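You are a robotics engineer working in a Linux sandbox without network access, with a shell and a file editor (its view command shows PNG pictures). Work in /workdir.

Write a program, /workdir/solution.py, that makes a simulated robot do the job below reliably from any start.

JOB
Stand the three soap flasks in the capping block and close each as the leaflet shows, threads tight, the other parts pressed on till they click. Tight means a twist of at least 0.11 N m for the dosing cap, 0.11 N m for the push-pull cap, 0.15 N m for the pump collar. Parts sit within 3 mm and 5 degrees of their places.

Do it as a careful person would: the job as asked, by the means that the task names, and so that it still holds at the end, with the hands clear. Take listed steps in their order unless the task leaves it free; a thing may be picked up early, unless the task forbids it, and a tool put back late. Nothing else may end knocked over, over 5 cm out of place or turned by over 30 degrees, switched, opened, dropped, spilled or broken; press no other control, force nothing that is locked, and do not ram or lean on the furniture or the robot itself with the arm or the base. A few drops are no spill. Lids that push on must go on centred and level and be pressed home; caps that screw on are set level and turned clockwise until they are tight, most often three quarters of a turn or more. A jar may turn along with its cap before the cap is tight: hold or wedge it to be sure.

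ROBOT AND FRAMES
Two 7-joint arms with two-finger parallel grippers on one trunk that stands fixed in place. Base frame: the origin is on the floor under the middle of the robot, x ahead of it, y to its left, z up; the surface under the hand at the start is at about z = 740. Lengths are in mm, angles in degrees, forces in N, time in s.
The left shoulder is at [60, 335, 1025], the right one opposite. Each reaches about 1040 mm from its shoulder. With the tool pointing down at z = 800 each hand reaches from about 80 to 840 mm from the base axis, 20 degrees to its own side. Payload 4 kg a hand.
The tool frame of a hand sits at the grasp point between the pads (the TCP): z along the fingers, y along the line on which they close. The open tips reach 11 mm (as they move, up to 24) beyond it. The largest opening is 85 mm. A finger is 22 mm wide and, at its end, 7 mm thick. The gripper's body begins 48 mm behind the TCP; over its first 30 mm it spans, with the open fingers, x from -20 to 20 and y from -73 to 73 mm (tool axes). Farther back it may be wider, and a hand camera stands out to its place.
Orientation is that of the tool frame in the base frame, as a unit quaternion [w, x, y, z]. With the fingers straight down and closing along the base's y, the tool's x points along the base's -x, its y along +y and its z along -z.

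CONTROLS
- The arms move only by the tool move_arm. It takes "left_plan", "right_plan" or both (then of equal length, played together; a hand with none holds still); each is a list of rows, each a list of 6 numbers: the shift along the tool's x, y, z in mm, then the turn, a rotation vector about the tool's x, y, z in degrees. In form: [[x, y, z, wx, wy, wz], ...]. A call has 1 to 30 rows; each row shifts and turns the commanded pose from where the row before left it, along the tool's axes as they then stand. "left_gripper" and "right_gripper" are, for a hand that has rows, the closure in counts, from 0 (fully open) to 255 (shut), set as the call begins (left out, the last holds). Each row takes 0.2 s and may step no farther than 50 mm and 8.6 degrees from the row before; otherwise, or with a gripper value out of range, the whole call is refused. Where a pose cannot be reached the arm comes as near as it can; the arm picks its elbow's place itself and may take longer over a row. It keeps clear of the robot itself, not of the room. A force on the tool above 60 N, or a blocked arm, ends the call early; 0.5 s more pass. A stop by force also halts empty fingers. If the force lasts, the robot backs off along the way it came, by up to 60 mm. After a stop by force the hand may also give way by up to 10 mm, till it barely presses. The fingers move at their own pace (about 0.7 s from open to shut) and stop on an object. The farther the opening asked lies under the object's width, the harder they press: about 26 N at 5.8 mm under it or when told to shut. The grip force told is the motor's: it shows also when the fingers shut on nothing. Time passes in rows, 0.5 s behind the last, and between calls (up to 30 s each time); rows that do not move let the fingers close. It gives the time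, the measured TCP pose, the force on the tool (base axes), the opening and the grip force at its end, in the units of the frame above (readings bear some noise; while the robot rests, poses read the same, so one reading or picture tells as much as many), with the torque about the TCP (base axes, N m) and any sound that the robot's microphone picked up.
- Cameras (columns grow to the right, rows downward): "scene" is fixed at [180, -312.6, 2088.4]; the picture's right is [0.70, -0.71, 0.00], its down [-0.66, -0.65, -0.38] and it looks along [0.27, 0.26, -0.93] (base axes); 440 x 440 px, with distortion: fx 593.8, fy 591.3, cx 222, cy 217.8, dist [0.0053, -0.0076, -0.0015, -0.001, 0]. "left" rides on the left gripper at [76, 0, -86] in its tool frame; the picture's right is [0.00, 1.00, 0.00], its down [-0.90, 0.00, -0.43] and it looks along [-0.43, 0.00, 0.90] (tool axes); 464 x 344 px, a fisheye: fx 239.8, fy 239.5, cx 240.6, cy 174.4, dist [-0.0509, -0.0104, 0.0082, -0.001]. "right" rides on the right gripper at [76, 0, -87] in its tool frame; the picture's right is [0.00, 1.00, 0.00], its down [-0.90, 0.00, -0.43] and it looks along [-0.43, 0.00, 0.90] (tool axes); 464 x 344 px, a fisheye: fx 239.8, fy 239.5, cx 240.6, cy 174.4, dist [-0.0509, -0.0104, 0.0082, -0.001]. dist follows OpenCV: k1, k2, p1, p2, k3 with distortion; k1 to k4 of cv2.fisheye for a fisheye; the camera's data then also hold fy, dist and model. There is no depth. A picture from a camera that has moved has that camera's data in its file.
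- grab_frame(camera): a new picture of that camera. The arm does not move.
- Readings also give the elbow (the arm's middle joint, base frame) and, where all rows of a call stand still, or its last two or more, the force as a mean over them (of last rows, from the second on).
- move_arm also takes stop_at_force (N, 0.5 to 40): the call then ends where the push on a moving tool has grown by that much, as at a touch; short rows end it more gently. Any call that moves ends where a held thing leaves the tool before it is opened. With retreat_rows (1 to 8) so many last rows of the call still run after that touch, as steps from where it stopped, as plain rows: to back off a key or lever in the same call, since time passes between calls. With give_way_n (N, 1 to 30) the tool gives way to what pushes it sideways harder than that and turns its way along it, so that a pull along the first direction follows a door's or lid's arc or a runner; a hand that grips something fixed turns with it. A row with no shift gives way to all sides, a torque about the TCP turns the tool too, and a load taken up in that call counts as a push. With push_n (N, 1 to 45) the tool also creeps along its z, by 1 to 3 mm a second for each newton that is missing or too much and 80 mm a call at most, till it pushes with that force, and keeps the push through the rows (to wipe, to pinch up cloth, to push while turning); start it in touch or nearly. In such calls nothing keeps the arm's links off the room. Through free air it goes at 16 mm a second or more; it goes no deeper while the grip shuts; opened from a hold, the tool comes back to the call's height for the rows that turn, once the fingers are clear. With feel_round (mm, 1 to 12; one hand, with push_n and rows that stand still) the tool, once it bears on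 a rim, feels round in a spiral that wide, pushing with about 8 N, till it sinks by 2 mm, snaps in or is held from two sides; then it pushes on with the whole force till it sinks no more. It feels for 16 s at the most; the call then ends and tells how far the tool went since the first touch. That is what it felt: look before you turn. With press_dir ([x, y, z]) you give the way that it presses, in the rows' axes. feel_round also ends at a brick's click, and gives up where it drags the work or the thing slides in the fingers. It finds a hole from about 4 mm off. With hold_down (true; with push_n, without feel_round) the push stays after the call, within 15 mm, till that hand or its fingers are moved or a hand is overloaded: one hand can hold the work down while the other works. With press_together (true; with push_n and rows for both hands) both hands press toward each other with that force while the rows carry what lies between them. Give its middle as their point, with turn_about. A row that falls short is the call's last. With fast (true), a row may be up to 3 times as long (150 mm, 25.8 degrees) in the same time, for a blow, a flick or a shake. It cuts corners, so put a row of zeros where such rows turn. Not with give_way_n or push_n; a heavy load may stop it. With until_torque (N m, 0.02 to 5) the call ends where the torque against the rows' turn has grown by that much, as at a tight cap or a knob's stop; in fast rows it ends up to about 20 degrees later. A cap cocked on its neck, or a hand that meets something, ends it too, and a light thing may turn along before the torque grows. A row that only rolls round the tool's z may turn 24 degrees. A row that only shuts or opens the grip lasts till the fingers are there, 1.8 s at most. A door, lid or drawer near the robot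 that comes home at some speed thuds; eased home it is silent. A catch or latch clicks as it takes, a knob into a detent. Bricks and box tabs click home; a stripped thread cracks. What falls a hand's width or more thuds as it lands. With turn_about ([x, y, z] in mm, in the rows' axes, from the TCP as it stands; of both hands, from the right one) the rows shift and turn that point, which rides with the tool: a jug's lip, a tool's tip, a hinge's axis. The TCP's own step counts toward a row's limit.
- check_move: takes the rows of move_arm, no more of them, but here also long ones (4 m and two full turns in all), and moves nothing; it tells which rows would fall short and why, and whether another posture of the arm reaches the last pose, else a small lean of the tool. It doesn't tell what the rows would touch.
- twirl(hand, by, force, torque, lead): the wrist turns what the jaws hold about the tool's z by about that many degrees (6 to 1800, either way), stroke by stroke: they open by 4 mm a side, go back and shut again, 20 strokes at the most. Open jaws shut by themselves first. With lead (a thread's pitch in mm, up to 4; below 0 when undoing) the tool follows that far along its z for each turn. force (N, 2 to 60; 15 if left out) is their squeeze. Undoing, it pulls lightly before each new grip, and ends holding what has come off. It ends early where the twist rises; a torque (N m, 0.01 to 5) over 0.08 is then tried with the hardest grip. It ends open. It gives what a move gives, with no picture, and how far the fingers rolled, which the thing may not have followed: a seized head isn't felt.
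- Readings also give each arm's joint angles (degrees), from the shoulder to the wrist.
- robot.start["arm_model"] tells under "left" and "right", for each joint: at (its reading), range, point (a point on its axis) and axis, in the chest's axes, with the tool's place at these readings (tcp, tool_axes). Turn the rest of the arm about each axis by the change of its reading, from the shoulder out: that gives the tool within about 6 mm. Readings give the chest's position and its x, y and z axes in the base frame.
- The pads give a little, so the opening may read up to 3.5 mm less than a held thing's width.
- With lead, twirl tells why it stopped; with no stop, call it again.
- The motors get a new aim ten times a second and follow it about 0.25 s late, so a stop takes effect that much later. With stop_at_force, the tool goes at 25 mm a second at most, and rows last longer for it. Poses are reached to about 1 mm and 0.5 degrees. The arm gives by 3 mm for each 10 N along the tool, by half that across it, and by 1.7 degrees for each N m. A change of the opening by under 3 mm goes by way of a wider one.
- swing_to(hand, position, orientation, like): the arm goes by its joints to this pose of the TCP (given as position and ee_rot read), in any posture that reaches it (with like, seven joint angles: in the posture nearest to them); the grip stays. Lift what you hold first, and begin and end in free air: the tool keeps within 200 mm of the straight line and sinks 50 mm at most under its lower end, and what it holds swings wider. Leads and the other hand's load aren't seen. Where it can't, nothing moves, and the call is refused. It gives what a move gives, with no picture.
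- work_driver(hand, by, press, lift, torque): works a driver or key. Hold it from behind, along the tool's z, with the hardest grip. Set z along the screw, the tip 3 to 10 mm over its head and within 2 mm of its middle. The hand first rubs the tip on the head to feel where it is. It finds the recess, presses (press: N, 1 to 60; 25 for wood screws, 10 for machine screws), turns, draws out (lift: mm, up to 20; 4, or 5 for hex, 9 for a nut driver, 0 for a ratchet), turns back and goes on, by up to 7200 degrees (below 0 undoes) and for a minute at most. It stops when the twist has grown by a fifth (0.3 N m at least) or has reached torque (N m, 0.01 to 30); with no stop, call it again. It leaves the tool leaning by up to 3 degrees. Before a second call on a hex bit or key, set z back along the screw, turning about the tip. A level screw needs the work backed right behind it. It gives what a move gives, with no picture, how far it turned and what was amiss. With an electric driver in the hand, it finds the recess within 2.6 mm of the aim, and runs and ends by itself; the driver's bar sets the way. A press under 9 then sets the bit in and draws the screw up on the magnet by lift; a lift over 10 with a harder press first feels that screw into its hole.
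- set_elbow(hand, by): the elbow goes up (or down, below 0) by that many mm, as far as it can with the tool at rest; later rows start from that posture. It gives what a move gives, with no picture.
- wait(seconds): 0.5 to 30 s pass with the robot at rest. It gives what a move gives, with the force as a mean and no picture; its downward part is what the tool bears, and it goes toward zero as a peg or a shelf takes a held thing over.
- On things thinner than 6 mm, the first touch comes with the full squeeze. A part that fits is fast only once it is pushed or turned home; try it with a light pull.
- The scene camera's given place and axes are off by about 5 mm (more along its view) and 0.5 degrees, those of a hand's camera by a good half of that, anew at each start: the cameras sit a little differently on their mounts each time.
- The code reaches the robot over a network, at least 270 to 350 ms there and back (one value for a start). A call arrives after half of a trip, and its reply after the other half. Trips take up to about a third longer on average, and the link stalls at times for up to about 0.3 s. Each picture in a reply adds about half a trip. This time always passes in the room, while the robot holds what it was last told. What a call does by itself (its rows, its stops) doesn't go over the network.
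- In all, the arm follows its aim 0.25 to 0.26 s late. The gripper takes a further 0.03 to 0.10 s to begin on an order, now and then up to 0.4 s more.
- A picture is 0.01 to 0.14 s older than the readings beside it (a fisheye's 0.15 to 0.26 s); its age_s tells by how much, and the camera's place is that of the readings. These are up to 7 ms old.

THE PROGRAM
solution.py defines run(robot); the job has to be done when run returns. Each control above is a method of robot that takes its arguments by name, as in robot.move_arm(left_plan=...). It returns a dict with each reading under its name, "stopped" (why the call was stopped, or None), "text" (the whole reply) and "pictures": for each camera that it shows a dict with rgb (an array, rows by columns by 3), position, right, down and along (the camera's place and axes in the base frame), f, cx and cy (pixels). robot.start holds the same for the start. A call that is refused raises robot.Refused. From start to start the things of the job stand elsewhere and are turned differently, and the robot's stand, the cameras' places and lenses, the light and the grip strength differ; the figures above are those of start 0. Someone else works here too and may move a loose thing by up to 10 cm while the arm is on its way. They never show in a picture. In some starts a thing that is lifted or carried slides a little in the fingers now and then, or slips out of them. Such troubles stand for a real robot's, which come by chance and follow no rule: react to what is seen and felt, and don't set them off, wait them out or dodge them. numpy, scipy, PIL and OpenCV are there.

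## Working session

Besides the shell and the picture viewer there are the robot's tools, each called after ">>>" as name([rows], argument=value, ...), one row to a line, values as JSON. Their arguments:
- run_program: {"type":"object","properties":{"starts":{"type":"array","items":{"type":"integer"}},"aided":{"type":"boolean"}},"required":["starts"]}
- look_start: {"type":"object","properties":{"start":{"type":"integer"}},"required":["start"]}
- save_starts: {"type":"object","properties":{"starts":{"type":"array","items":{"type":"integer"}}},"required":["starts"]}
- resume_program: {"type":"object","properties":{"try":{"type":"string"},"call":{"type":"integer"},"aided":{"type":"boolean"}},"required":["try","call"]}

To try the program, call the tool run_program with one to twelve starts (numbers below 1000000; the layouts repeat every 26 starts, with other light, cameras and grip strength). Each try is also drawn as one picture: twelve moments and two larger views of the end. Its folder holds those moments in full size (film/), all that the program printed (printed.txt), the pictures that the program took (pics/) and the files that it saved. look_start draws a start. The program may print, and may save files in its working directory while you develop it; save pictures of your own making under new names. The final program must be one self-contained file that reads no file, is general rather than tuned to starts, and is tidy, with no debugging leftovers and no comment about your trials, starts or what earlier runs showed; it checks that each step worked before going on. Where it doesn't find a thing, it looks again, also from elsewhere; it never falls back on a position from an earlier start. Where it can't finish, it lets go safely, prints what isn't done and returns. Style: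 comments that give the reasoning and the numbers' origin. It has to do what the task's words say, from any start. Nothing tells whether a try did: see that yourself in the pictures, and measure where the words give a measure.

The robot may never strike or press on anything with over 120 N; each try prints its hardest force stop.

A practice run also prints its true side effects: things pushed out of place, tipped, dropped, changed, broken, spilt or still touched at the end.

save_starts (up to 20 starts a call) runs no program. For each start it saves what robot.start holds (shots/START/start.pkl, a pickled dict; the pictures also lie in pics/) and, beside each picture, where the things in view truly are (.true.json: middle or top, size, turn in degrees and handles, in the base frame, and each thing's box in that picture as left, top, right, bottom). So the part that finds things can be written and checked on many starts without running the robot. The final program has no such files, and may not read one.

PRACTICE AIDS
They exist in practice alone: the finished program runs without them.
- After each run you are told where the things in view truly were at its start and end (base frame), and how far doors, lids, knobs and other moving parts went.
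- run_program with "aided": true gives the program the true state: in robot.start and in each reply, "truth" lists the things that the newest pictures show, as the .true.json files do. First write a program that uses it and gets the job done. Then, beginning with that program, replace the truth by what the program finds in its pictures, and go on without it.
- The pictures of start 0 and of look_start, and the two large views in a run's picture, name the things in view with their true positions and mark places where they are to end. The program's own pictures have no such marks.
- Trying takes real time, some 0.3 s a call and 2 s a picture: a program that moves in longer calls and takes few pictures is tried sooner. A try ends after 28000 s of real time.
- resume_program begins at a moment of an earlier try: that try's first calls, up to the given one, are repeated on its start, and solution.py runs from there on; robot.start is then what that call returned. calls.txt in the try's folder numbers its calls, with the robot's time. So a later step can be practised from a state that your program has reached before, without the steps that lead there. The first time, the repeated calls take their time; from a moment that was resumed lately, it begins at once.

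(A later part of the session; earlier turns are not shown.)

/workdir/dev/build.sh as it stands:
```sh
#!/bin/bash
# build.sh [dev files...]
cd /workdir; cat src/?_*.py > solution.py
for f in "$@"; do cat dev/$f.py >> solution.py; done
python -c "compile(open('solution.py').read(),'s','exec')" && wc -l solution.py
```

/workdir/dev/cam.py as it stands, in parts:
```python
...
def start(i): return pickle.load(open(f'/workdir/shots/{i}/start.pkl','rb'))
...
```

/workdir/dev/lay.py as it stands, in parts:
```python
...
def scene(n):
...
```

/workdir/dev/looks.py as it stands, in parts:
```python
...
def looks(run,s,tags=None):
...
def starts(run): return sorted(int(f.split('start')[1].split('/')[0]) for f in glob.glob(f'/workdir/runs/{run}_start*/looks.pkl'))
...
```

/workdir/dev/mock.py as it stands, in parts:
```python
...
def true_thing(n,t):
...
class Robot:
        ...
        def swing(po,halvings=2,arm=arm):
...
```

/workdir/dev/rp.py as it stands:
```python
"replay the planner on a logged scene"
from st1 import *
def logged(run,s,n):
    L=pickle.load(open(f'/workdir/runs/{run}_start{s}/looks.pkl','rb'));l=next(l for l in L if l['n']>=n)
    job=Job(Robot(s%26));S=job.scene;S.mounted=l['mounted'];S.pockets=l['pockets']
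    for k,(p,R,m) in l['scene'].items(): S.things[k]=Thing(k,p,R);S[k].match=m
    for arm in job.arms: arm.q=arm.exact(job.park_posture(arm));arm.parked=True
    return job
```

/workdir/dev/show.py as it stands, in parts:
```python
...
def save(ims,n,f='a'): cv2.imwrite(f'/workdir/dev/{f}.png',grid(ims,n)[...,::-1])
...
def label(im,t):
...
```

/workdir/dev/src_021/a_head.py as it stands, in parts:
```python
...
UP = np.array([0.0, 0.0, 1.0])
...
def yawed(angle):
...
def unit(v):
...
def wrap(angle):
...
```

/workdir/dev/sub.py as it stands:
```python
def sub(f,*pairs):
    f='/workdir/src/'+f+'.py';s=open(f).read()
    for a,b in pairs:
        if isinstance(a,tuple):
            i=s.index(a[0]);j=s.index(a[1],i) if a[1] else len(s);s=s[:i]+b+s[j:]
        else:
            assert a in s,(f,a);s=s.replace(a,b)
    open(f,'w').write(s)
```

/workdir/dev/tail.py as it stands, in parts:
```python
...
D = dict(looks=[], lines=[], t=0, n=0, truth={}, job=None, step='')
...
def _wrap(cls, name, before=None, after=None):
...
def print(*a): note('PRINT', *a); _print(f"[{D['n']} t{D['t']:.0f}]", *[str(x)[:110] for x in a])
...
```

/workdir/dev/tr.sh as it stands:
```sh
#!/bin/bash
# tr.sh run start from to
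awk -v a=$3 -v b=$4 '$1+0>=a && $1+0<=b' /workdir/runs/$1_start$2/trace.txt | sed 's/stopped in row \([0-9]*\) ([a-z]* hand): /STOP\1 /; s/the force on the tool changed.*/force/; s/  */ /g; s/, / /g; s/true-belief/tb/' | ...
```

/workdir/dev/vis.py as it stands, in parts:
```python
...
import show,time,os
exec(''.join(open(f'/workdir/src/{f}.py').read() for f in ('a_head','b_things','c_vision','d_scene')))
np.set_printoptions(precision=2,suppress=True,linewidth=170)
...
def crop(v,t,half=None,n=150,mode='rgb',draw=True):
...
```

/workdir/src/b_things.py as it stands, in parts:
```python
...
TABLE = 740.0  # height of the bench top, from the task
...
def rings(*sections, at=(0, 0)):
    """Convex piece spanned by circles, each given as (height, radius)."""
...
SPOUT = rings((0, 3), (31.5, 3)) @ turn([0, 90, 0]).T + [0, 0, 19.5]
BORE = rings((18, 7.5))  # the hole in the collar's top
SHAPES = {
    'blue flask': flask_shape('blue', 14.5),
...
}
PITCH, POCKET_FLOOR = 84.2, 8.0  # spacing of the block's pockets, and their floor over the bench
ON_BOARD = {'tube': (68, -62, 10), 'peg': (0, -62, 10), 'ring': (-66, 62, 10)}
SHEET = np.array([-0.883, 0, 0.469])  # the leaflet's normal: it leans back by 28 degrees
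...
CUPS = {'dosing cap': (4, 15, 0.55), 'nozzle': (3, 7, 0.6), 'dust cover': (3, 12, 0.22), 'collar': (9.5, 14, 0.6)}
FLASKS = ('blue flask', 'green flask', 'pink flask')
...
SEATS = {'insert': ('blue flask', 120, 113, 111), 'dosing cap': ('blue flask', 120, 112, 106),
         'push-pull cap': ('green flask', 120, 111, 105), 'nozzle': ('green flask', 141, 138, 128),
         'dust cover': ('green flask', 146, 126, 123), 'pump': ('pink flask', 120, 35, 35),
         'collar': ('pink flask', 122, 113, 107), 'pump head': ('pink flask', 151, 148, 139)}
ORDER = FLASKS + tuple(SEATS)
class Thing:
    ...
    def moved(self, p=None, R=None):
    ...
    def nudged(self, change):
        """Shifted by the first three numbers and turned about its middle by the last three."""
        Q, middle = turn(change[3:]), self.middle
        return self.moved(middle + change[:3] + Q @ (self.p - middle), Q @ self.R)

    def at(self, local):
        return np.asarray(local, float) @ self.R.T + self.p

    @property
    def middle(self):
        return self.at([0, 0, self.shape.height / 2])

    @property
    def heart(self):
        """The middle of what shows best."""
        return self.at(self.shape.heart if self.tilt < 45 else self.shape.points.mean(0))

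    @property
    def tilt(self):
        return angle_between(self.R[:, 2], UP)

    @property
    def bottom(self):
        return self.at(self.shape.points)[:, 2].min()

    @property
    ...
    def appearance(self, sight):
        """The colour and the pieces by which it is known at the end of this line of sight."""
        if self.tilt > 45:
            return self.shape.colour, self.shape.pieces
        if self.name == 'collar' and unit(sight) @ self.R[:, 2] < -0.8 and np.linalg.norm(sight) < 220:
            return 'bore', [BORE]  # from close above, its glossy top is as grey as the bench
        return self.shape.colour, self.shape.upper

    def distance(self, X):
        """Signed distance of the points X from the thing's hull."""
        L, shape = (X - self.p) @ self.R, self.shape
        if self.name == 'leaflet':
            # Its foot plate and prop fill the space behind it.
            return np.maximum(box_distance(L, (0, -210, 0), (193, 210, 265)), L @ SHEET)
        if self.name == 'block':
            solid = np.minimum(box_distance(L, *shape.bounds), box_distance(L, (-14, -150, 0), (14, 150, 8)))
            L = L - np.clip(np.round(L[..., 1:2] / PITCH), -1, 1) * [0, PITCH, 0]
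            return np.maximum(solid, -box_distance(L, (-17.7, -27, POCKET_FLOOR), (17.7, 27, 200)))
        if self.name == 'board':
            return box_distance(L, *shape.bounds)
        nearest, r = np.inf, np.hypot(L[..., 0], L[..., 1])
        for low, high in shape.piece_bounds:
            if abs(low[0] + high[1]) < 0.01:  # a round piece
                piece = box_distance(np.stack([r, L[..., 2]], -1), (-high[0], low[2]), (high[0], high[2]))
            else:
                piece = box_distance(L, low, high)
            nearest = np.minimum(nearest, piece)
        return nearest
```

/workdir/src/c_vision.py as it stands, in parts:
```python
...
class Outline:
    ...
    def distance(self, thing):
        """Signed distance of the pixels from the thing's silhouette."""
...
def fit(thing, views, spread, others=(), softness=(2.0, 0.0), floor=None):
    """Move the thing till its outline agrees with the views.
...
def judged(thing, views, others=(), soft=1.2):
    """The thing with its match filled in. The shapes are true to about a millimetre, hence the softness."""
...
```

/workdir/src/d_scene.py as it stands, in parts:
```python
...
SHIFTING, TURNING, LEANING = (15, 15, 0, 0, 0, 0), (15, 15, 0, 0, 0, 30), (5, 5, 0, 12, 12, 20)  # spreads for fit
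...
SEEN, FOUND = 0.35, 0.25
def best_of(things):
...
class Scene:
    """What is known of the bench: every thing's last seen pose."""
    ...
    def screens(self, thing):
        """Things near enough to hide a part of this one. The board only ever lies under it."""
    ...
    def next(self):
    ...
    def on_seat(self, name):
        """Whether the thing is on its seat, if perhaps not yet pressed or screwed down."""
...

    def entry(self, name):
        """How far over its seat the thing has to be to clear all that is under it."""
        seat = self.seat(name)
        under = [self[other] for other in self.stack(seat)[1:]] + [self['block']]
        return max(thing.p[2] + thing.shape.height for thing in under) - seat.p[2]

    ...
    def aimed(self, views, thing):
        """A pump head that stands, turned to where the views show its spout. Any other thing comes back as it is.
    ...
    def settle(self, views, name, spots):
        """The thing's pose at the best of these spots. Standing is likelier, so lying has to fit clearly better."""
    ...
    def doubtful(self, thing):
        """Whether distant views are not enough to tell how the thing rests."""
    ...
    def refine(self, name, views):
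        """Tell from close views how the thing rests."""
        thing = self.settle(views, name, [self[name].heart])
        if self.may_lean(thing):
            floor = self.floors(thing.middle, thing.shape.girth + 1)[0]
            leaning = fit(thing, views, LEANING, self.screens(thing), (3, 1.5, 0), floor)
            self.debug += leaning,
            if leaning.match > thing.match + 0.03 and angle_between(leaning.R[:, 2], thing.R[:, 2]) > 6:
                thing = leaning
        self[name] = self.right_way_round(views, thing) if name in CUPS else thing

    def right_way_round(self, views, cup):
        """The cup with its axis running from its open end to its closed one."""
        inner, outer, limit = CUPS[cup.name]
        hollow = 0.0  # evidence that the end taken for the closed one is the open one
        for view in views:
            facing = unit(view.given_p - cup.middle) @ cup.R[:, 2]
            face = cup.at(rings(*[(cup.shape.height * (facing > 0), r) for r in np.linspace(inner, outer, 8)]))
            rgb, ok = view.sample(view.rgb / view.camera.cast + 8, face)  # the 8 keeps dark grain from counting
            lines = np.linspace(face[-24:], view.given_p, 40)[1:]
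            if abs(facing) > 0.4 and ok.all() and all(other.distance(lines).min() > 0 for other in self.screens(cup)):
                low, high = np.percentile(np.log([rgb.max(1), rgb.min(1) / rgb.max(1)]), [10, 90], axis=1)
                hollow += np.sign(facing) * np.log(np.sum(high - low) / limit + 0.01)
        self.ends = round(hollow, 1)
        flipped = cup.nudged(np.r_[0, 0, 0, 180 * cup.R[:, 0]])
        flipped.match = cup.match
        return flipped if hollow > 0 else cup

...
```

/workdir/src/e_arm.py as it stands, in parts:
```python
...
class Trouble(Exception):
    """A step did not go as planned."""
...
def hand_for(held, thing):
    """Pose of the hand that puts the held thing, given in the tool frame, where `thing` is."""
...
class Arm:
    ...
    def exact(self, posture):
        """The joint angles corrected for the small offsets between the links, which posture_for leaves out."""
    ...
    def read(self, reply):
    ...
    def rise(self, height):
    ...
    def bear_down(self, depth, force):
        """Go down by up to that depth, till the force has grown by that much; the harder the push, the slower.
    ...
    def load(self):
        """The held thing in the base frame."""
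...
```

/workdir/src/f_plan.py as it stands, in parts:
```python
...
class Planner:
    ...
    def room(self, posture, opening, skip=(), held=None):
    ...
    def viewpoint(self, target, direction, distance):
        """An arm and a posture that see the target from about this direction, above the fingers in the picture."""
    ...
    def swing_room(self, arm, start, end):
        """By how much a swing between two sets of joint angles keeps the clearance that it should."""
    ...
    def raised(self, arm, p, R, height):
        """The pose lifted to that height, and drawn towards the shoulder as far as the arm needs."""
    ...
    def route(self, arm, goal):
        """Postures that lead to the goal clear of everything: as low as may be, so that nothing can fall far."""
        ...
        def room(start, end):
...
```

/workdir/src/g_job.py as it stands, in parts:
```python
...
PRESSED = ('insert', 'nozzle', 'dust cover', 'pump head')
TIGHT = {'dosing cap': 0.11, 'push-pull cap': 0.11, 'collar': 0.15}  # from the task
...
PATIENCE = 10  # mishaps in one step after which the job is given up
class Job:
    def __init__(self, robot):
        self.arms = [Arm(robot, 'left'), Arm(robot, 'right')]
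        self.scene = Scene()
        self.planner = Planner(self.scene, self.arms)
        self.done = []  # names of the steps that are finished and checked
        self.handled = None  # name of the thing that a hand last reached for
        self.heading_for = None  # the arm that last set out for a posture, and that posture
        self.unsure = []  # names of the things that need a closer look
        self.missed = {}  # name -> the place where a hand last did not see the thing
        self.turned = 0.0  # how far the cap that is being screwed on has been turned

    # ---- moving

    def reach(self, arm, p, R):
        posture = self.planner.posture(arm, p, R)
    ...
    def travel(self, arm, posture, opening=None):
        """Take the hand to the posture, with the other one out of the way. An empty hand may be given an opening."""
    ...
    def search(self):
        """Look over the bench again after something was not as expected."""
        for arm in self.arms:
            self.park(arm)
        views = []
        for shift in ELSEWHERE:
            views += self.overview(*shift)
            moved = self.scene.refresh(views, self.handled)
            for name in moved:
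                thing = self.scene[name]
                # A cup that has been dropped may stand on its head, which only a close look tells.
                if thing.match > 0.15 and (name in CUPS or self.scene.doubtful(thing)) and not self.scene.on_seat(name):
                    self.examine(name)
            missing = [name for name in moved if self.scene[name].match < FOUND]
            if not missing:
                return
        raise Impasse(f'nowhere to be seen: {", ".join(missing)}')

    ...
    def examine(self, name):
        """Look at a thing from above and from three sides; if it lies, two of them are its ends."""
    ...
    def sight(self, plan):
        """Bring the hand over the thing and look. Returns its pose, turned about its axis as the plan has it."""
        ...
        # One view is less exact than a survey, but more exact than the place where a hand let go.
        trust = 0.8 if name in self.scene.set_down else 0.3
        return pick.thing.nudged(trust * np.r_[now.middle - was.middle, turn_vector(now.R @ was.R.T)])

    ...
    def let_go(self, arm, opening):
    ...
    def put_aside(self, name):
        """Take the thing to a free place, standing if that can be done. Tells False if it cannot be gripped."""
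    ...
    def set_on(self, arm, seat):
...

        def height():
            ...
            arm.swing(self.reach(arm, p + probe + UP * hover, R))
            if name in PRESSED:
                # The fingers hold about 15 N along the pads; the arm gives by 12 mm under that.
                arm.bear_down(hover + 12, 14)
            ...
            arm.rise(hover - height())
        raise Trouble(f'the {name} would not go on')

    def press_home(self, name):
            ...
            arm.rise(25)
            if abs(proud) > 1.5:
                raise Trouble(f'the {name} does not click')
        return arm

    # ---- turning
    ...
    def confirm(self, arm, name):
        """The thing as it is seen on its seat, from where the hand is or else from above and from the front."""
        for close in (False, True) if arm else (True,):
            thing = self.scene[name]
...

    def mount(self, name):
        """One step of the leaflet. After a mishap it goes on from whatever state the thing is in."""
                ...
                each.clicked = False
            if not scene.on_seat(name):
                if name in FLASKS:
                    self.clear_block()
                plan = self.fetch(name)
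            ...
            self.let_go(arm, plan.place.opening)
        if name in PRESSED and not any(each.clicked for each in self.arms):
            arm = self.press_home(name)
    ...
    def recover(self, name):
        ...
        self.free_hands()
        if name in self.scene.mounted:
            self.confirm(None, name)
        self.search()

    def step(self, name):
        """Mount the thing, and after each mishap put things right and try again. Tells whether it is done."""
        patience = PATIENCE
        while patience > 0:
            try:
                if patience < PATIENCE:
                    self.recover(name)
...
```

```bash
cd /workdir/dev; ./tr.sh 028 18 300 320 190; grep -n "LOOK close_ups dust\|LOOK confirm" ../runs/028_start18/trace.txt | sed -n '1,12p' | cut -c1-150; cat v3.py; python v3.py 028:18:dust\ cover:311:350
```

```text
300 t812 LOOK sight nozzle tb [1. 0. 0.] tool [ 0.8 -0.6 0.2] tilt 0 yaw -179.0 foot 740.0
300 t812 TRACK nozzle match 0.85 ('err' array([-1.4 -0.1 0. ]))
301 t813 . sw l take_hold<pick 0 [558.5 -59.2 792.6] e [ 0.2 -0.4 -0.2] F [0.5 -0.2 -0.3] Tz -0.01 w 31.9 0.0 
302 t815 . mo l take_hold<pick 6 [558.5 -58.7 769.4] e [ 0.2 0.1 -0.1] F [-0.4 0.0 0.7] Tz -0.03 w 31.9 0.2 
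303 t817 . mo l set_opening<grip 1 [559.4 -58.3 770.2] e [1.1 0.5 0.7] F [0.5 0.9 0.5] Tz 0.03 w 16.9 21.8 
304 t818 . mo l rise<pick 2 [558.4 -59.3 807.9] e [ 0.1 -0.5 0.1] F [0.3 -0.2 0.0] Tz 0.01 w 16.9 21.3 
305 t821 . sw l travel<set_on 0 [558.6 -58.5 980.5] e [0.2 0.8 0.5] F [0.7 -0.1 -0.4] Tz 0.03 w 16.9 21.8 
306 t822 . sw l travel<set_on 0 [658.9 51.3 947.9] e [ 0.3 0.3 -0.5] F [-0.8 -0.6 -0.3] Tz -0.03 w 16.9 22.1 
307 t824 . sw l set_on<mount 0 [658.9 51.1 930.2] e [ 0.3 0.1 -0.2] F [-0.5 -0.4 0.0] Tz 0.07 w 16.9 21.5 
308 t830 . mo l bear_down<<lambda> 29 [658.5 51.5 906.2] e [-0.1 0.5 12.8] F [-0.3 0.1 1.2] Tz -0.02 w 16.9 22.0 snap STOP29 force
309 t832 . mo l set_opening<release 1 [658.4 51.4 906.2] e [-0.1 -0.1 0. ] F [-0.3 0.0 -0.4] Tz -0.02 w 31.7 0.1 
310 t833 . mo l rise<let_go 2 [657.6 52.0 945.0] e [-0.9 0.5 0.4] F [-0.4 0.1 -0.1] Tz 0.02 w 31.7 0.0 
311 t833 LOOK confirm nozzle tb [-0.2 -0.5 0. ] tool [0.1 0.5 0. ] tilt 0 yaw -169.0 foot 876.0
311 t833 TRACK nozzle match 0.73 ('err' array([-1.5 0.3 -0. ]))
311 t833 == MOUNT dust cover
311 t833 PICK dust cover left lean 12/12 cost 3 open 42 from [502.5 7.7 740. ] tilt 0 to [660.2 50.1 871. ] held [-4.2 0. 28.7]
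312 t835 . mo l set_opening<travel 1 [657.7 51.7 944.5] e [-0.8 0.2 -0.1] F [-0.4 -0.2 0.2] Tz 0.0 w 41.8 0.0 
313 t838 . sw l travel<sight 0 [499.9 8.7 939.9] e [-1. -0.1 -0.1] F [-0.3 1.0 0.8] Tz -0.03 w 41.2 0.0 
314 t840 . sw l travel<sight 0 [501.3 9.1 818.6] e [ 0.4 0.3 -0.2] F [0.2 0.3 1.3] Tz 0.0 w 41.2 0.1 
315 t840 LOOK sight dust cover tb [ 2.5 -1.7 -0. ] tool [ 3. -0.1 0.6] tilt 0 yaw -158.0 foot 740.0
315 t840 TRACK dust cover match 0.72 ('err' array([-2.2 0.2 0. ]))
316 t842 . sw l take_hold<pick 0 [501.1 8.8 803.6] e [ 0.1 0.5 -0.2] F [0.4 -0.2 -0.4] Tz -0.02 w 41.2 0.0 
317 t844 . mo l take_hold<pick 9 [501.3 9.0 768.3] e [ 0.3 0.7 -0.7] F [0.9 -0.1 -0.2] Tz -0.01 w 41.2 0.1 
318 t845 . mo l set_opening<grip 1 [500.8 8.4 769.0] e [-0.2 0.1 0. ] F [0.8 -0.1 -0.4] Tz -0.01 w 28.6 21.4 
319 t847 . mo l rise<pick 3 [501.3 8.2 819.4] e [ 0.3 -0.1 0.6] F [0.2 0.2 -0.3] Tz 0.03 w 28.6 21.6 
320 t850 . sw l travel<set_on 0 [501.8 8.2 980.8] e [0.5 0. 0.8] F [-0.9 0.6 0.1] Tz 0.03 w 28.6 21.8 
72:81 t257 LOOK confirm blue flask true-belief [-0.3 -0.8  0. ] tool [-0.8 -0.3 -0. ] tilt 0 yaw -90.0 foot 748.0
90:95 t293 LOOK confirm green flask true-belief [-0.2  0.9  0. ] tool [ 0.9 -0.2 -0. ] tilt 0 yaw -89.0 foot 748.0
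110:111 t330 LOOK confirm pink flask true-belief [0.3 0.6 0. ] tool [ 0.6  0.3 -0. ] tilt 0 yaw -93.0 foot 748.0
129:126 t364 LOOK confirm insert true-belief [-0.1 -0.6  0. ] tool [-0.6 -0.2 -0. ] tilt 0 yaw -175.0 foot 859.0
345:311 t833 LOOK confirm nozzle true-belief [-0.2 -0.5  0. ] tool [0.1 0.5 0. ] tilt 0 yaw -169.0 foot 876.0
385:346 t893 LOOK close_ups dust cover true-belief [ 6.8 -4.1  1.7] tool [ 6.9  4.  -1.1] tilt 43 yaw -135.0 foot 874.0
387:348 t902 LOOK close_ups dust cover true-belief [ 6.8 -4.1  1.7] tool [-6.3 -4.1  3. ] tilt 43 yaw -135.0 foot 874.0
427:390 t1000 LOOK close_ups dust cover true-belief [ 7.8 -4.1  1.7] tool [ 7.9  4.1 -1. ] tilt 43 yaw -135.0 foot 874.0
429:392 t1009 LOOK close_ups dust cover true-belief [ 7.8 -4.1  1.7] tool [-7.  -4.1  3.7] tilt 43 yaw -135.0 foot 874.0
470:435 t1101 LOOK close_ups dust cover true-belief [ 7.8 -5.1  1.7] tool [ 7.9  5.1 -1. ] tilt 45 yaw -135.0 foot 874.0
472:437 t1110 LOOK close_ups dust cover true-belief [ 7.8 -5.1  1.7] tool [-7.  -5.1  3.7] tilt 45 yaw -135.0 foot 874.0
512:479 t1202 LOOK close_ups dust cover true-belief [ 7.8 -5.1  1.7] tool [ 7.9  5.1 -1. ] tilt 45 yaw -134.0 foot 874.0
"v3.py run start name [n0 n1]: close-ups of a thing, one row per examine"
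from looks import *
ims=[]
for spec in sys.argv[1:]:
    run,s,name,n0,n1=(spec.split(':')+['0','9999'])[:5]
    for l in looks(run,int(s),['close_ups']):
        if not int(n0)<=l['n']<=int(n1): continue
        v=l['view'];t=l['S'][name]
        sight=v.hand_R@unit(np.array([-0.2,0,1]))
        if angle_between(t.middle-v.given_p,sight)>3: continue
        tr=l['truth'].get(name,{})
        ims.append(show.label(crop(v,t,n=130,draw=False),f"{s} {l['n']} t{tr.get('tilt')}"))
show.save(ims,8)
```

```bash
cd /workdir/dev; cat > e7.py <<'E'
from looks import *
ims=[]
for l in looks('028',18,['sight','close_ups']):
    if l['n'] in(315,346,348,390,392):
        t=l['S']['dust cover'];ims.append(show.label(crop(l['view'],t,half=40,n=220,draw=l['n']==315),str(l['n'])))
show.save(ims,5)
E
python e7.py
```

```text
(no output)
```

View /workdir/dev/a.png

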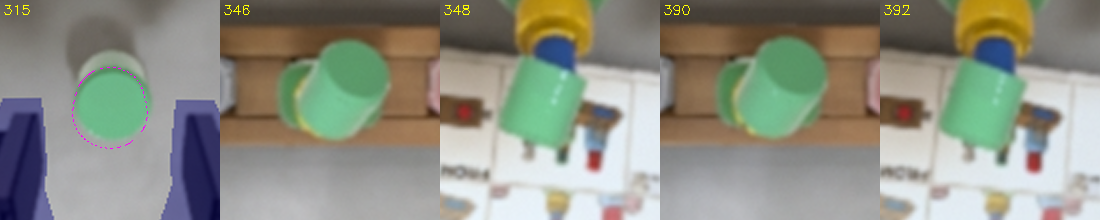

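```bash
cd /workdir/dev; cat > ev8.py <<'E'
"signed errors, tool frame, of belief and of the single-view track at sight"
from looks import *
from multiprocessing import Pool
def one(a):
    run,s=a;out=[]
    for l in looks(run,s,['sight']):
        name=l['step'];t=l['truth'].get(name);S=l['S'];v=l['view']
        if not t or t['tilt']>2: continue
        was=S[name];tr=true_thing(name,t)
        if np.linalg.norm((was.p-tr.p)[:2])>5: continue
        x=unit(l['R'][:,0]*[1,1,0]);y=l['R'][:,1]
        row=[(was.p-tr.p)@x,(was.p-tr.p)@y]
        variants=[None]+([20,26] if name=='dust cover' else [])
        for low in variants:
            up=was.shape.upper
            if low: was.shape.upper=[rings((low,13.4),(27,13.4),(29,12))]
            now=fit(S.aimed([v],was),[v],TURNING if name=='pump head' else SHIFTING,S.screens(was),(3,1.5,0));was.shape.upper=up
            row+= [(now.p-tr.p)@x,(now.p-tr.p)@y]
        out.append((name,run,s,l['n'],np.degrees(np.arccos(-unit(was.middle-v.given_p)[2])),*row))
    return out
if __name__=='__main__':
    jobs=[(r,s) for r in sys.argv[1:] for s in starts(r)]
    R=sum(Pool(2).map(one,jobs),[])
    for name in ORDER:
        A=np.array([r[5:] for r in R if r[0]==name])
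        if len(A): print(name[:8].ljust(8),len(A),*['| x %.1f±%.1f y %.1f±%.1f'%(A[:,i].mean(),A[:,i].std(),A[:,i+1].mean(),A[:,i+1].std()) for i in range(0,A.shape[1],2)],'corr %.1f'%np.corrcoef(A[:,0],A[:,2])[0,1])
    for r in R:
        if r[0]=='dust cover': print(r[1:4],np.array(r[4:]).round(1)[[0,1,3,5,7]])
E
time python ev8.py 028 027 023 024 022 021 020 2>&1 | tail -48
```

```text
blue fla 22 | x -0.0±0.8 y -0.0±0.6 | x 0.4±0.6 y 0.6±0.4 corr 0.5
green fl 20 | x 0.2±0.7 y 0.3±1.0 | x -0.3±1.1 y 0.6±0.7 corr 0.6
pink fla 24 | x -0.0±0.8 y 0.1±0.8 | x -0.2±1.1 y 0.6±0.6 corr 0.3
insert   21 | x 0.0±0.8 y -0.2±0.6 | x 1.0±0.9 y 0.4±0.5 corr -0.1
dosing c 22 | x 0.3±0.6 y 0.2±0.5 | x 0.3±0.8 y 0.7±0.6 corr -0.0
push-pul 14 | x -0.2±0.8 y -0.0±0.6 | x -0.5±0.7 y 0.6±0.5 corr 0.3
nozzle   28 | x -0.2±1.2 y -0.1±1.0 | x -1.2±1.2 y 0.6±0.8 corr 0.6
dust cov 15 | x -0.5±1.1 y 0.0±0.8 | x -0.8±1.0 y 0.6±0.6 | x -0.3±0.7 y 0.6±0.6 | x 0.2±0.7 y 0.6±0.6 corr 0.3
pump     12 | x 0.3±0.6 y -0.1±0.7 | x -0.8±0.7 y -0.1±1.1 corr 0.3
collar   15 | x 0.6±1.2 y 0.1±0.9 | x 0.5±0.7 y 0.4±0.6 corr 0.3
pump hea 13 | x -0.2±0.8 y -0.1±0.6 | x -0.1±1.2 y 0.5±0.3 corr 0.9
('028', 1, 261) [26.9 -0.3 -1.9 -0.6  0.8]
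('028', 3, 268) [18.4  0.5  0.   1.   1.8]
('028', 13, 280) [27.1  1.2 -0.8 -0.1  0.9]
('028', 18, 315) [18.3 -3.  -1.9 -1.1 -0.4]
('028', 23, 250) [18.  -0.8 -2.1 -1.4 -0.6]
('027', 4, 200) [10.5 -0.9 -0.2  0.   0.3]
('027', 7, 204) [10.6  1.2 -0.4 -0.   0.3]
('027', 8, 257) [10.6 -1.  -0.8 -0.5 -0.3]
('027', 10, 305) [18.2 -1.1 -1.2 -0.4  0.3]
('027', 13, 545) [27.   0.4 -1.9 -0.6  0.7]
('027', 14, 363) [18.4 -1.5 -2.4 -1.6 -0.9]
('027', 16, 276) [ 1.7 -0.1  0.6  0.6  0.6]
('023', 2, 201) [ 7.7 -0.4 -0.  -0.2 -0.3]
('023', 5, 207) [14.3 -0.9  1.3  0.7  0.2]
('022', 9, 512) [ 6.2 -1.5 -0.5 -0.6 -0.6]
real	0m7.269s
user	0m12.030s
sys	0m1.052s
```

```bash
cd /workdir/dev; cat > e.py <<'E'
from sub import sub
sub('b_things',
("BORE = rings((18, 7.5))  # the hole in the collar's top\n",""),
("PITCH, POCKET_FLOOR","""# From close above, the collar's glossy top is as grey as the bench, so only its bore shows; the cover's wall pales.
FROM_ABOVE = {'collar': ('bore', [rings((18, 7.5))]), 'dust cover': ('mint', [rings((25, 13.4), (27, 13.4), (29, 12))])}
PITCH, POCKET_FLOOR"""),
("""        if self.name == 'collar' and unit(sight) @ self.R[:, 2] < -0.8 and np.linalg.norm(sight) < 220:
            return 'bore', [BORE]  # from close above, its glossy top is as grey as the bench
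""","""        if self.name in FROM_ABOVE and unit(sight) @ self.R[:, 2] < -0.8 and np.linalg.norm(sight) < 220:
            return FROM_ABOVE[self.name]
"""))
sub('b_things',("ON_BOARD = {'tube'","ON_BOARD = {'tube'"))
s=open('/workdir/src/b_things.py').read()
assert s.count('FROM_ABOVE = ')==1
sub('d_scene',
("""        thing = self.settle(views, name, [self[name].heart])
        if self.may_lean""","""        if self.over_seat(name):
            self[name] = self.perched(views, name)
            return
        thing = self.settle(views, name, [self[name].heart])
        if self.may_lean"""),
("    def entry(self",'''    def over_seat(self, name):
        """Whether the part is on top of its flask, however askew."""
        return name in SEATS and np.linalg.norm(self[name].middle - self.seat(name).middle) < 25 and self[name].top > TABLE + 120

    def entry(self'''),
("    def right_way_round(self",'''    def perched(self, views, name):
        """The pose of a part on top of its flask: level, unless it fits clearly better askew."""
        seat = self.seat(name)
        screens = self.screens(seat)
        level = fit(self.aimed(views, seat.moved(seat.p + 3 * UP)), views, (2, 2, 6, 0, 0, 30), screens, (3, 1.5, 0))
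        sides = [yawed(angle)[:, 0] for angle in range(0, 360, 90)]
        guesses = [level.nudged(np.r_[5 * side + 3 * UP, 25 * np.cross(UP, side)]) for side in sides]
        askew = best_of([fit(guess, views, (8, 8, 8, 20, 20, 20), screens, (3, 1.5, 0)) for guess in guesses])
        self.debug = level, askew
        return askew if askew.match > level.match + 0.06 and askew.tilt > 10 else level

    def right_way_round(self'''),
)
sub('g_job',
("trust = 0.8 if name in self.scene.set_down else 0.3","trust = 0.8 if name in self.scene.set_down else 0.4"),
(("            if name in PRESSED:\n                # The fingers hold","        raise Trouble(f'the {name} would not go on')"),
"""            # A light touch does not tip the thing in the fingers. At each stop the hand gives way sideways,
            # so going on from there follows a lead-in. Nozzle and head rest too near their miss for a touch to tell.
            for _ in range(5 if miss - rest > 5 else 0):
                before = height()
                arm.bear_down(before - rest + 8, 6 if name in FLASKS else 4)
                if arm.clicked or height() < rest + 3 or height() > before - 1:
                    break
            if name in PRESSED and not arm.clicked and (height() < inside or miss - rest <= 5):
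                # The fingers hold about 15 N along the pads; the arm gives by 12 mm under that.
                arm.bear_down(height() + 12, 14)
            if arm.clicked or height() < min(inside, miss - 5.5):
                return
            arm.rise(hover - height())
"""),
("""            if abs(proud) > 1.5:
                raise Trouble(f'the {name} does not click')
""","""            if abs(proud) > 1.5:
                raise Trouble(f'the {name} does not click')
            arm.clicked = True
"""),
("""            self.turned = 0.0
            for each in self.arms:
                each.clicked = False
            if not scene.on_seat(name):
""","""            if not scene.on_seat(name):
                self.begin_anew()
"""),
("if name in PRESSED and not any(each.clicked for each in self.arms):","if name in PRESSED and not self.clicked:"),
("    def mount(self",'''    @property
    def clicked(self):
        return any(arm.clicked for arm in self.arms)

    def begin_anew(self):
        self.turned = 0.0
        for arm in self.arms:
            arm.clicked = False

    def mount(self'''),
("""        if name in self.scene.mounted:
            self.confirm(None, name)
        self.search()
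""","""        if name in self.scene.mounted:
            self.examine(name)
            part = self.scene[name]
            # A part that sits askew or has not clicked is taken off, to be set on afresh.
            if part.match < SEEN or part.tilt > 4 or (name in PRESSED and not self.clicked):
                self.scene.mounted.remove(name)
                if part.match > SEEN and self.put_aside(name):
                    return
        self.search()
"""),
("""                if thing.match > 0.15 and (name in CUPS or self.scene.doubtful(thing)) and not self.scene.on_seat(name):
""","""                if thing.match > 0.15 and (name in CUPS or self.scene.doubtful(thing) or self.scene.over_seat(name)):
"""),
("        patience = PATIENCE\n","        self.begin_anew()\n        patience = PATIENCE\n"),
("""        \"\"\"The thing as it is seen on its seat, from where the hand is or else from above and from the front.\"\"\"
        for close in (False, True) if arm else (True,):""","""        \"\"\"The thing as it is seen on its seat, from where the hand is or else from above and from the front.\"\"\"
        for close in (False, True) if arm else (True,):"""),
)
E
python e.py; cat > e7.py <<'E'
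from looks import *
V=[l for l in looks('028',18,['close_ups']) if l['n']>340]
for i in range(0,len(V),2):
    S=V[i]['S'];t0=time.time();r=S.perched([l['view'] for l in V[i:i+2]],'dust cover');t=V[i]['truth']['dust cover']
    print(V[i]['n'],[(round(x.match,2),round(x.tilt)) for x in S.debug],r.middle-t['centre'],t['tilt'],round(time.time()-t0,1))
E
python e7.py; sed -n '/def set_on/,/def press_home/p' ../src/g_job.py
```

```text
346 [(0.6, 0), (0.54, 41)] [-2.6   1.53 -3.66] 43 1.0
390 [(0.56, 0), (0.59, 24)] [-3.33  2.   -2.77] 43 1.0
435 [(0.57, 0), (0.63, 29)] [-3.75  1.65 -2.95] 45 1.1
479 [(0.57, 0), (0.61, 27)] [-3.94  1.56 -3.07] 45 1.0
525 [(0.55, 0), (0.61, 29)] [-3.96  0.94 -2.74] 45 1.0
569 [(0.55, 0), (0.54, 29)] [-4.2   1.56 -2.26] 46 1.1
614 [(0.56, 0), (0.55, 23)] [-4.49  1.6  -2.06] 48 1.1
658 [(0.56, 0), (0.45, 66)] [-4.88  1.5  -2.39] 46 1.0
703 [(0.59, 0), (0.62, 18)] [-4.7   1.27 -1.69] 48 1.0
    def set_on(self, arm, seat):
        """Lower the held thing on to its seat by touch, trying a little to each side where it meets a rim."""
        name, entry = seat.name, self.scene.entry(seat.name)
        miss, rest = (entry, 0) if name in FLASKS else np.subtract(SEATS[name][1:3], SEATS[name][3])
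        p, R = hand_for(arm.held, seat)
        self.travel(arm, self.reach(arm, p + UP * (entry + 30), R))
        # A flask can slide far before the fingers lose it; its bottom then arrives that much earlier.
        hover, inside = (entry + 25, entry - 5) if name in FLASKS else (entry + SAG, (miss + rest) / 2)

        def height():
            return arm.p[2] - p[2]

        for probe in PROBES:
            arm.swing(self.reach(arm, p + probe + UP * hover, R))
            # A light touch does not tip the thing in the fingers. At each stop the hand gives way sideways,
            # so going on from there follows a lead-in. Nozzle and head rest too near their miss for a touch to tell.
            for _ in range(5 if miss - rest > 5 else 0):
                before = height()
                arm.bear_down(before - rest + 8, 6 if name in FLASKS else 4)
                if arm.clicked or height() < rest + 3 or height() > before - 1:
                    break
            if name in PRESSED and not arm.clicked and (height() < inside or miss - rest <= 5):
                # The fingers hold about 15 N along the pads; the arm gives by 12 mm under that.
                arm.bear_down(height() + 12, 14)
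            if arm.clicked or height() < min(inside, miss - 5.5):
                return
            arm.rise(hover - height())
        raise Trouble(f'the {name} would not go on')

    def press_home(self, name):
```

```bash
cd /workdir/dev; cat > e.py <<'E'
from sub import sub
sub('b_things',
(("        if self.tilt > 45:\n            return self.shape.colour","    def distance(self, X)"),
"""        if self.name in FROM_ABOVE and unit(sight) @ self.R[:, 2] < -0.8 and np.linalg.norm(sight) < 220 and self.tilt < 15:
            return FROM_ABOVE[self.name]
        whole = self.tilt > 45 or (self.name == 'dust cover' and self.p[2] > TABLE + 100)
        return self.shape.colour, self.shape.pieces if whole else self.shape.upper

"""))
E
python e.py; cat >> e7.py <<'E'
ims=[]
for l in V[:2]:
    S=l['S'];r=S.perched([l['view'] for l in V[:2]],'dust cover')
    for t in S.debug: ims+=[crop(l['view'],t,half=40,n=160),crop(l['view'],t,half=40,n=160,mode='mint')]
show.save(ims,4)
E
python e7.py; sed -n 30,50p vis.py
```

```text
346 [(0.45, 0), (0.53, 29)] [ 1.15  1.93 -3.5 ] 43 1.3
390 [(0.43, 0), (0.52, 26)] [ 0.64  1.99 -2.98] 43 1.7
435 [(0.43, 0), (0.53, 31)] [ 0.71  1.63 -2.78] 45 1.1
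479 [(0.41, 0), (0.52, 27)] [ 0.4   1.65 -3.01] 45 1.1
525 [(0.4, 0), (0.52, 29)] [ 0.34  1.36 -2.83] 45 1.2
569 [(0.39, 0), (0.51, 29)] [ 0.27  1.69 -2.28] 46 1.2
614 [(0.39, 0), (0.5, 28)] [-0.05  1.94 -2.39] 48 1.2
658 [(0.39, 0), (0.49, 27)] [-0.54  1.94 -2.37] 46 1.3
703 [(0.4, 0), (0.52, 24)] [-0.54  1.95 -1.69] 48 1.1
    uv=v.pixels(P).astype('f4')
    src=v.rgb/v.camera.cast if mode=='rgb' else np.dstack([v.likeness(t.shape.colour)*255]*3)
    src=src*np.where(v.clear,1,0.6)[...,None]+np.where(v.clear,0,1)[...,None]*np.array([0,0,50])
    im=np.clip(cv2.remap(src.astype('f4'),uv[...,0],uv[...,1],cv2.INTER_CUBIC),0,255).astype('u1')
    if draw:
        o.xy=np.c_[X.ravel(),Y.ravel()];d=o.distance(t).reshape(n,n)
        im[(np.abs(d)<half/n)&((np.add(*np.indices((n,n)))//3)%2==0)]=(255,0,255)
    return im
```

View /workdir/dev/a.png

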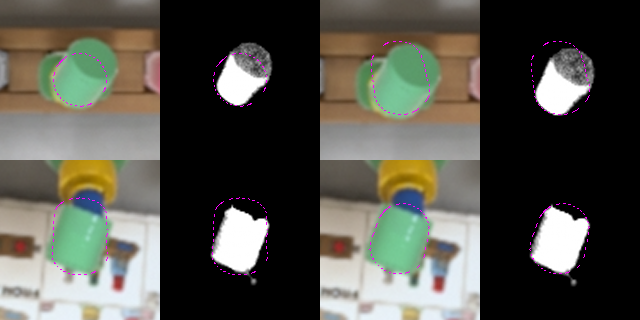

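```bash
cd /workdir/dev; cat > e.py <<'E'
from sub import sub
sub('d_scene',
(("        sides = [yawed(angle)[:, 0] for angle in range(0, 360, 90)]","        self.debug = level"),
"""        sides = [yawed(angle)[:, 0] for angle in range(0, 360, 30)]
        guesses = [level.nudged(np.r_[tilt * (side + 0.5 * UP) / 6, tilt * np.cross(UP, side)]) for side in sides for tilt in (20, 45)]
        guesses = sorted((judged(guess, views, screens, 2) for guess in guesses), key=lambda guess: guess.match)[-4:]
        askew = best_of([fit(guess, views, (8, 8, 8, 20, 20, 20), screens, (2, 1, 0)) for guess in guesses])
"""))
E
python e.py; python e7.py
cat > x6.py <<'E'


# ======== experiment: parts let go askew over their seats
PINK, BLUE, GREEN = ['pink flask', 'pump', 'collar', 'pump head'], ['blue flask', 'insert', 'dosing cap'], ['green flask', 'push-pull cap', 'nozzle', 'dust cover']
CASES = {493.5: (PINK, ['pump head', 'collar']), 538.5: (GREEN, ['nozzle', 'dust cover']), 432.4: (BLUE, ['insert', 'dosing cap']), 447.3: (GREEN, ['push-pull cap', 'dust cover'])}
_set_on = Job.set_on
def _askew(job, arm, seat):
    if seat.name not in D['todo']: return _set_on(job, arm, seat)
    D['todo'].remove(seat.name)
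    bad = seat.nudged(np.r_[0, 3, 0, -14, 0, 0]) if seat.name != 'dust cover' else seat.nudged(np.r_[0, 6, 0, -25, 0, 0])
    p, R = hand_for(arm.held, bad); e = job.scene.entry(seat.name)
    job.travel(arm, job.reach(arm, p + UP * (e + 30), R)); arm.swing(job.reach(arm, p + UP * (e + 10), R))
    arm.bear_down(e + 12, 4); print('ASKEW', seat.name, round(arm.p[2] - p[2], 1))
    if seat.name in TIGHT:
        job.scene.mounted.append(seat.name); job.let_go(arm, 50); raise Trouble('test')
Job.set_on = _askew
_wrap(Scene, 'perched', None, lambda S, r, views, name: print('PERCH', name, [(round(x.match, 2), round(x.tilt)) for x in S.debug], 'true tilt', D['seen'].get(name, {}).get('tilt'), r.middle - D['seen'].get(name, {}).get('centre', 0)))
Scene.next = property(lambda S: next((n for n in D['steps'] if n not in S.mounted), None))
_do0, _mount0 = Job.do, Job.mount
def _do(job):
    x = job.arms[0].robot.start['left_position'][0]
    steps, todo = CASES[min(CASES, key=lambda k: abs(k - x))]; D['steps'], D['todo'] = steps, list(todo)
    _do0(job)
Job.do = _do
Job.mount = lambda job, name: name in D['steps'] and _mount0(job, name)
PATIENCE = 4
E
python - <<'E'
import pickle
print({s:pickle.load(open(f'/workdir/shots/{s}/start.pkl','rb'))['left_position'][0] for s in range(26)})
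E
./build.sh tail x6; grep -n "no clear way" -B6 ../runs/028_start13/trace.txt | cut -c1-170
```

```text
346 [(0.45, 0), (0.52, 24)] [ 0.81  2.   -3.76] 43 1.3
390 [(0.43, 0), (0.53, 26)] [ 0.57  2.22 -3.08] 43 1.1
435 [(0.43, 0), (0.52, 29)] [ 0.53  1.75 -2.92] 45 1.0
479 [(0.41, 0), (0.52, 27)] [ 0.31  1.75 -3.03] 45 1.1
525 [(0.4, 0), (0.51, 15)] [-1.87  1.62 -1.75] 45 1.1
569 [(0.39, 0), (0.49, 26)] [ 0.01  1.96 -2.46] 46 1.1
614 [(0.39, 0), (0.51, 29)] [ 0.17  2.39 -2.69] 48 1.0
658 [(0.39, 0), (0.49, 26)] [-0.65  2.   -2.32] 46 1.2
703 [(0.4, 0), (0.52, 33)] [ 0.34  2.01 -2.38] 48 1.1
{0: 493.5, 1: 425.5, 2: 438.5, 3: 525.5, 4: 508.7, 5: 538.5, 6: 507.0, 7: 431.5, 8: 469.8, 9: 430.3, 10: 440.0, 11: 432.4, 12: 415.9, 13: 543.9, 14: 462.0, 15: 508.3, 16: 499.3, 17: 497.9, 18: 447.3, 19: 517.3, 20: 433.1, 21: 510.2, 22: 468.8, 23: 448.4, 24: 445.2, 25: 456.1}
2124 solution.py
28-45 t180  . sw l travel<close_ups 0 [545.0, 50.5, 939.7] e [ 0.1 -0.2 -0.3] F [-0.1, 0.2, 0.0] Tz -0.02 w 84.9 0.1   
29-46 t184  . sw l travel<close_ups 0 [544.8, 51.0, 855.8] e [-0.1  0.3  0.1] F [-0.3, 0.3, -0.3] Tz 0.02 w 84.9 0.0   
30-48 t189  . sw l travel<close_ups 0 [583.0, 38.7, 863.2] e [ 0.1 -0.4  0.5] F [-1.4, 0.6, -0.4] Tz 0.01 w 84.9 0.0   
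31-50 t193  . sw l travel<close_ups 0 [574.5, 96.2, 853.7] e [0.6 0.6 0.2] F [-0.1, 0.3, 0.7] Tz 0.02 w 84.9 0.0   
32-52 t197  . sw l park<travel 0 [399.6, 450.6, 1070.1] e [-0.4  0.6  0.1] F [-0.5, -0.2, 0.3] Tz 0.02 w 84.9 0.1   
33-53 t201  . sw r travel<close_ups 0 [713.1, -326.9, 840.9] e [ 0.1 -0.1  0.1] F [0.2, 0.7, 0.4] Tz 0.01 w 85.1 0.1   
34:54 t201 PRINT blue flask: there is no clear way for the arm
```

```bash
cd /workdir/dev; cat > e7.py <<'E'
from rp import *
job=logged('028',13,54);S=job.scene;P=job.planner
thing=S['nozzle'];print(thing.p,thing.tilt)
first=90
sides = sorted((first, first + 180, first + 90 * np.sign(wrap(first))), key=lambda angle: angle % 360)
for d in [yawed(angle) @ [1, 0, 0.8] for angle in sides] + [UP]:
    arm,po=P.viewpoint(thing.middle,d,180+thing.shape.height);arm.opening=85
    print(d,arm.name,po.p,po.R[:,2],po.q,P.room(po,85),po.wrist)
    try: print([v.p for v in P.route(arm,po)])
    except Trouble as e:
        print(e)
        for h in range(860,1150,40):
            up,over=P.raised(arm,arm.p,arm.R,h),P.raised(arm,po.p,po.R,h)
            print(h,up and (up.p,round(P.swing_room(arm,arm.q,arm.exact(up)))),over and (over.p,round(P.swing_room(arm,arm.exact(over),arm.exact(po)))),up and over and round(P.swing_room(arm,arm.exact(up),arm.exact(over))))
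    arm.q,arm.p,arm.R,arm.parked=arm.exact(po),po.p,po.R,False
E
python e7.py; ./tr.sh 028 13 215 224
```

```text
[ 792.4 -326.8  749.5] 0.0001149554774695279
[0.  1.  0.8] right [ 807.8 -335.7  871.5] [ 0.2 -0.1 -1. ] [  3.7  67.2  10.6  25.2  -4.8  79.3 150.2] 45.170044038948866 [ 761.3 -308.8 1176.5]
[array([ 807.8, -335.7,  871.5])]
[-1.   0.   0.8] right [ 693.1 -353.4  808.7] [ 0.7  0.2 -0.7] [ -1.4  47.   13.7 110.3  52.5 -32.5 -36.2] 23.462293782313566 [ 481.6 -410.1 1027.7]
there is no clear way for the arm
860 None (array([ 693.1, -353.4,  860. ]), 3) None
900 (array([ 782.8, -335.5,  900. ]), 11) (array([ 693.1, -353.4,  900. ]), 3) -63
940 (array([ 782.8, -335.5,  940. ]), 25) (array([ 693.1, -353.4,  940. ]), -92) 3
980 (array([ 757.8, -335.3,  980. ]), 24) (array([ 693.1, -353.4,  980. ]), -91) 3
1020 (array([ 757.8, -335.3, 1020. ]), 25) (array([ 693.1, -353.4, 1020. ]), -91) 3
1060 (array([ 707.8, -334.9, 1060. ]), 24) (array([ 693.1, -353.4, 1060. ]), -91) 3
1100 (array([ 707.8, -334.9, 1100. ]), 25) (array([ 693.1, -353.4, 1100. ]), -93) 3
1140 (array([ 657.8, -334.6, 1140. ]), 25) (array([ 693.1, -353.4, 1140. ]), -96) 3
[-0.  -1.   0.8] right [ 715.7 -347.3  840.8] [ 0.4  0.1 -0.9] [  2.7  44.9  14.   86.5 -37.8  30.7  50. ] 38.16256365097072 [ 589.3 -381.2 1121.5]
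there is no clear way for the arm
860 (array([ 693.1, -353.4,  860. ]), 3) (array([ 715.7, -347.3,  860. ]), 18) -72
900 (array([ 693.1, -353.4,  900. ]), 3) (array([ 715.7, -347.3,  900. ]), 18) -80
940 (array([ 693.1, -353.4,  940. ]), -92) (array([ 715.7, -347.3,  940. ]), 18) 3
980 (array([ 693.1, -353.4,  980. ]), -91) (array([ 715.7, -347.3,  980. ]), 18) 3
1020 (array([ 693.1, -353.4, 1020. ]), -91) (array([ 715.7, -347.3, 1020. ]), 18) 3
1060 (array([ 693.1, -353.4, 1060. ]), -91) (array([ 715.7, -347.3, 1060. ]), 17) 3
1100 (array([ 693.1, -353.4, 1100. ]), -93) (array([ 715.7, -347.3, 1100. ]), 16) 3
1140 (array([ 693.1, -353.4, 1140. ]), -96) (array([ 715.7, -347.3, 1140. ]), 13) 3
[0. 0. 1.] right [ 759.5 -359.6  863. ] [ 0.1  0.1 -1. ] [ -1.   62.4  11.   37.1 -14.   78.1  53.5] 33.19422437005205 [ 740.5 -378.7 1171.5]
[array([ 715.7, -347.3,  900. ]), array([ 759.5, -359.6,  863. ])]
215 t635 . sw r travel<set_down 0 [480.7 -80.2 940.4] e [0.1 0. 0.4] F [0.4 -0.5 0.0] Tz -0.01 w 13.9 26.9 
216 t637 . sw r travel<set_down 0 [480.6 -80.7 801.6] e [ 0. -0.5 -0.7] F [-0.5 -0.5 0.2] Tz 0.0 w 13.9 27.0 
217 t643 . mo r bear_down<<lambda> 22 [480.4 -80.3 763.4] e [-0.2 -0.1 3.1] F [0.2 0.5 0.8] Tz -0.01 w 13.9 26.9 STOP22 force
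218 t644 . mo r set_opening<release 1 [480.4 -80.3 763.6] e [0. 0. 0.2] F [0.6 -0.4 0.0] Tz -0.01 w 31.7 0.0 
219 t645 . mo r rise<let_go 3 [480.4 -79.4 806.5] e [0. 0.9 0.5] F [-0.1 0.2 -1.1] Tz -0.01 w 31.7 0.1 
219 t645 PICK nozzle left lean 0/0 cost 4 open 32 from [480. -80. 740.] tilt 0 to [660.5 99.3 876. ] held [ 0. 0. 28.]
220 t649 . sw r park<travel 0 [399.4 -350.2 1070.3] e [-0.6 -0.2 0.3] F [0.3 -0.1 0.1] Tz 0.01 w 31.7 0.1 
221 t650 . mo l set_opening<travel 1 [400.3 450.2 1070.4] e [0.3 0.2 0.4] F [0.2 0.2 0.1] Tz 0.02 w 31.5 0.0 
222 t653 . sw l travel<sight 0 [479.8 -80.0 805.9] e [-0.2 0. -0.1] F [-0.2 -0.1 -0.5] Tz -0.01 w 31.5 0.1 
223 t653 LOOK sight nozzle tb [ 7. -2. 0.] tool [ 6.9 -2.4 -0. ] tilt 0 yaw -103.0 foot 740.0
223 t653 TRACK nozzle None None
223 t653 PRINT nozzle: the nozzle is not where it was
224 t655 . mo l rise<free_hands 2 [479.9 -79.8 835.9] e [-0.1 0.2 -0.1] F [-0.9 -0.5 -0.4] Tz -0.02 w 31.5 0.0 
```

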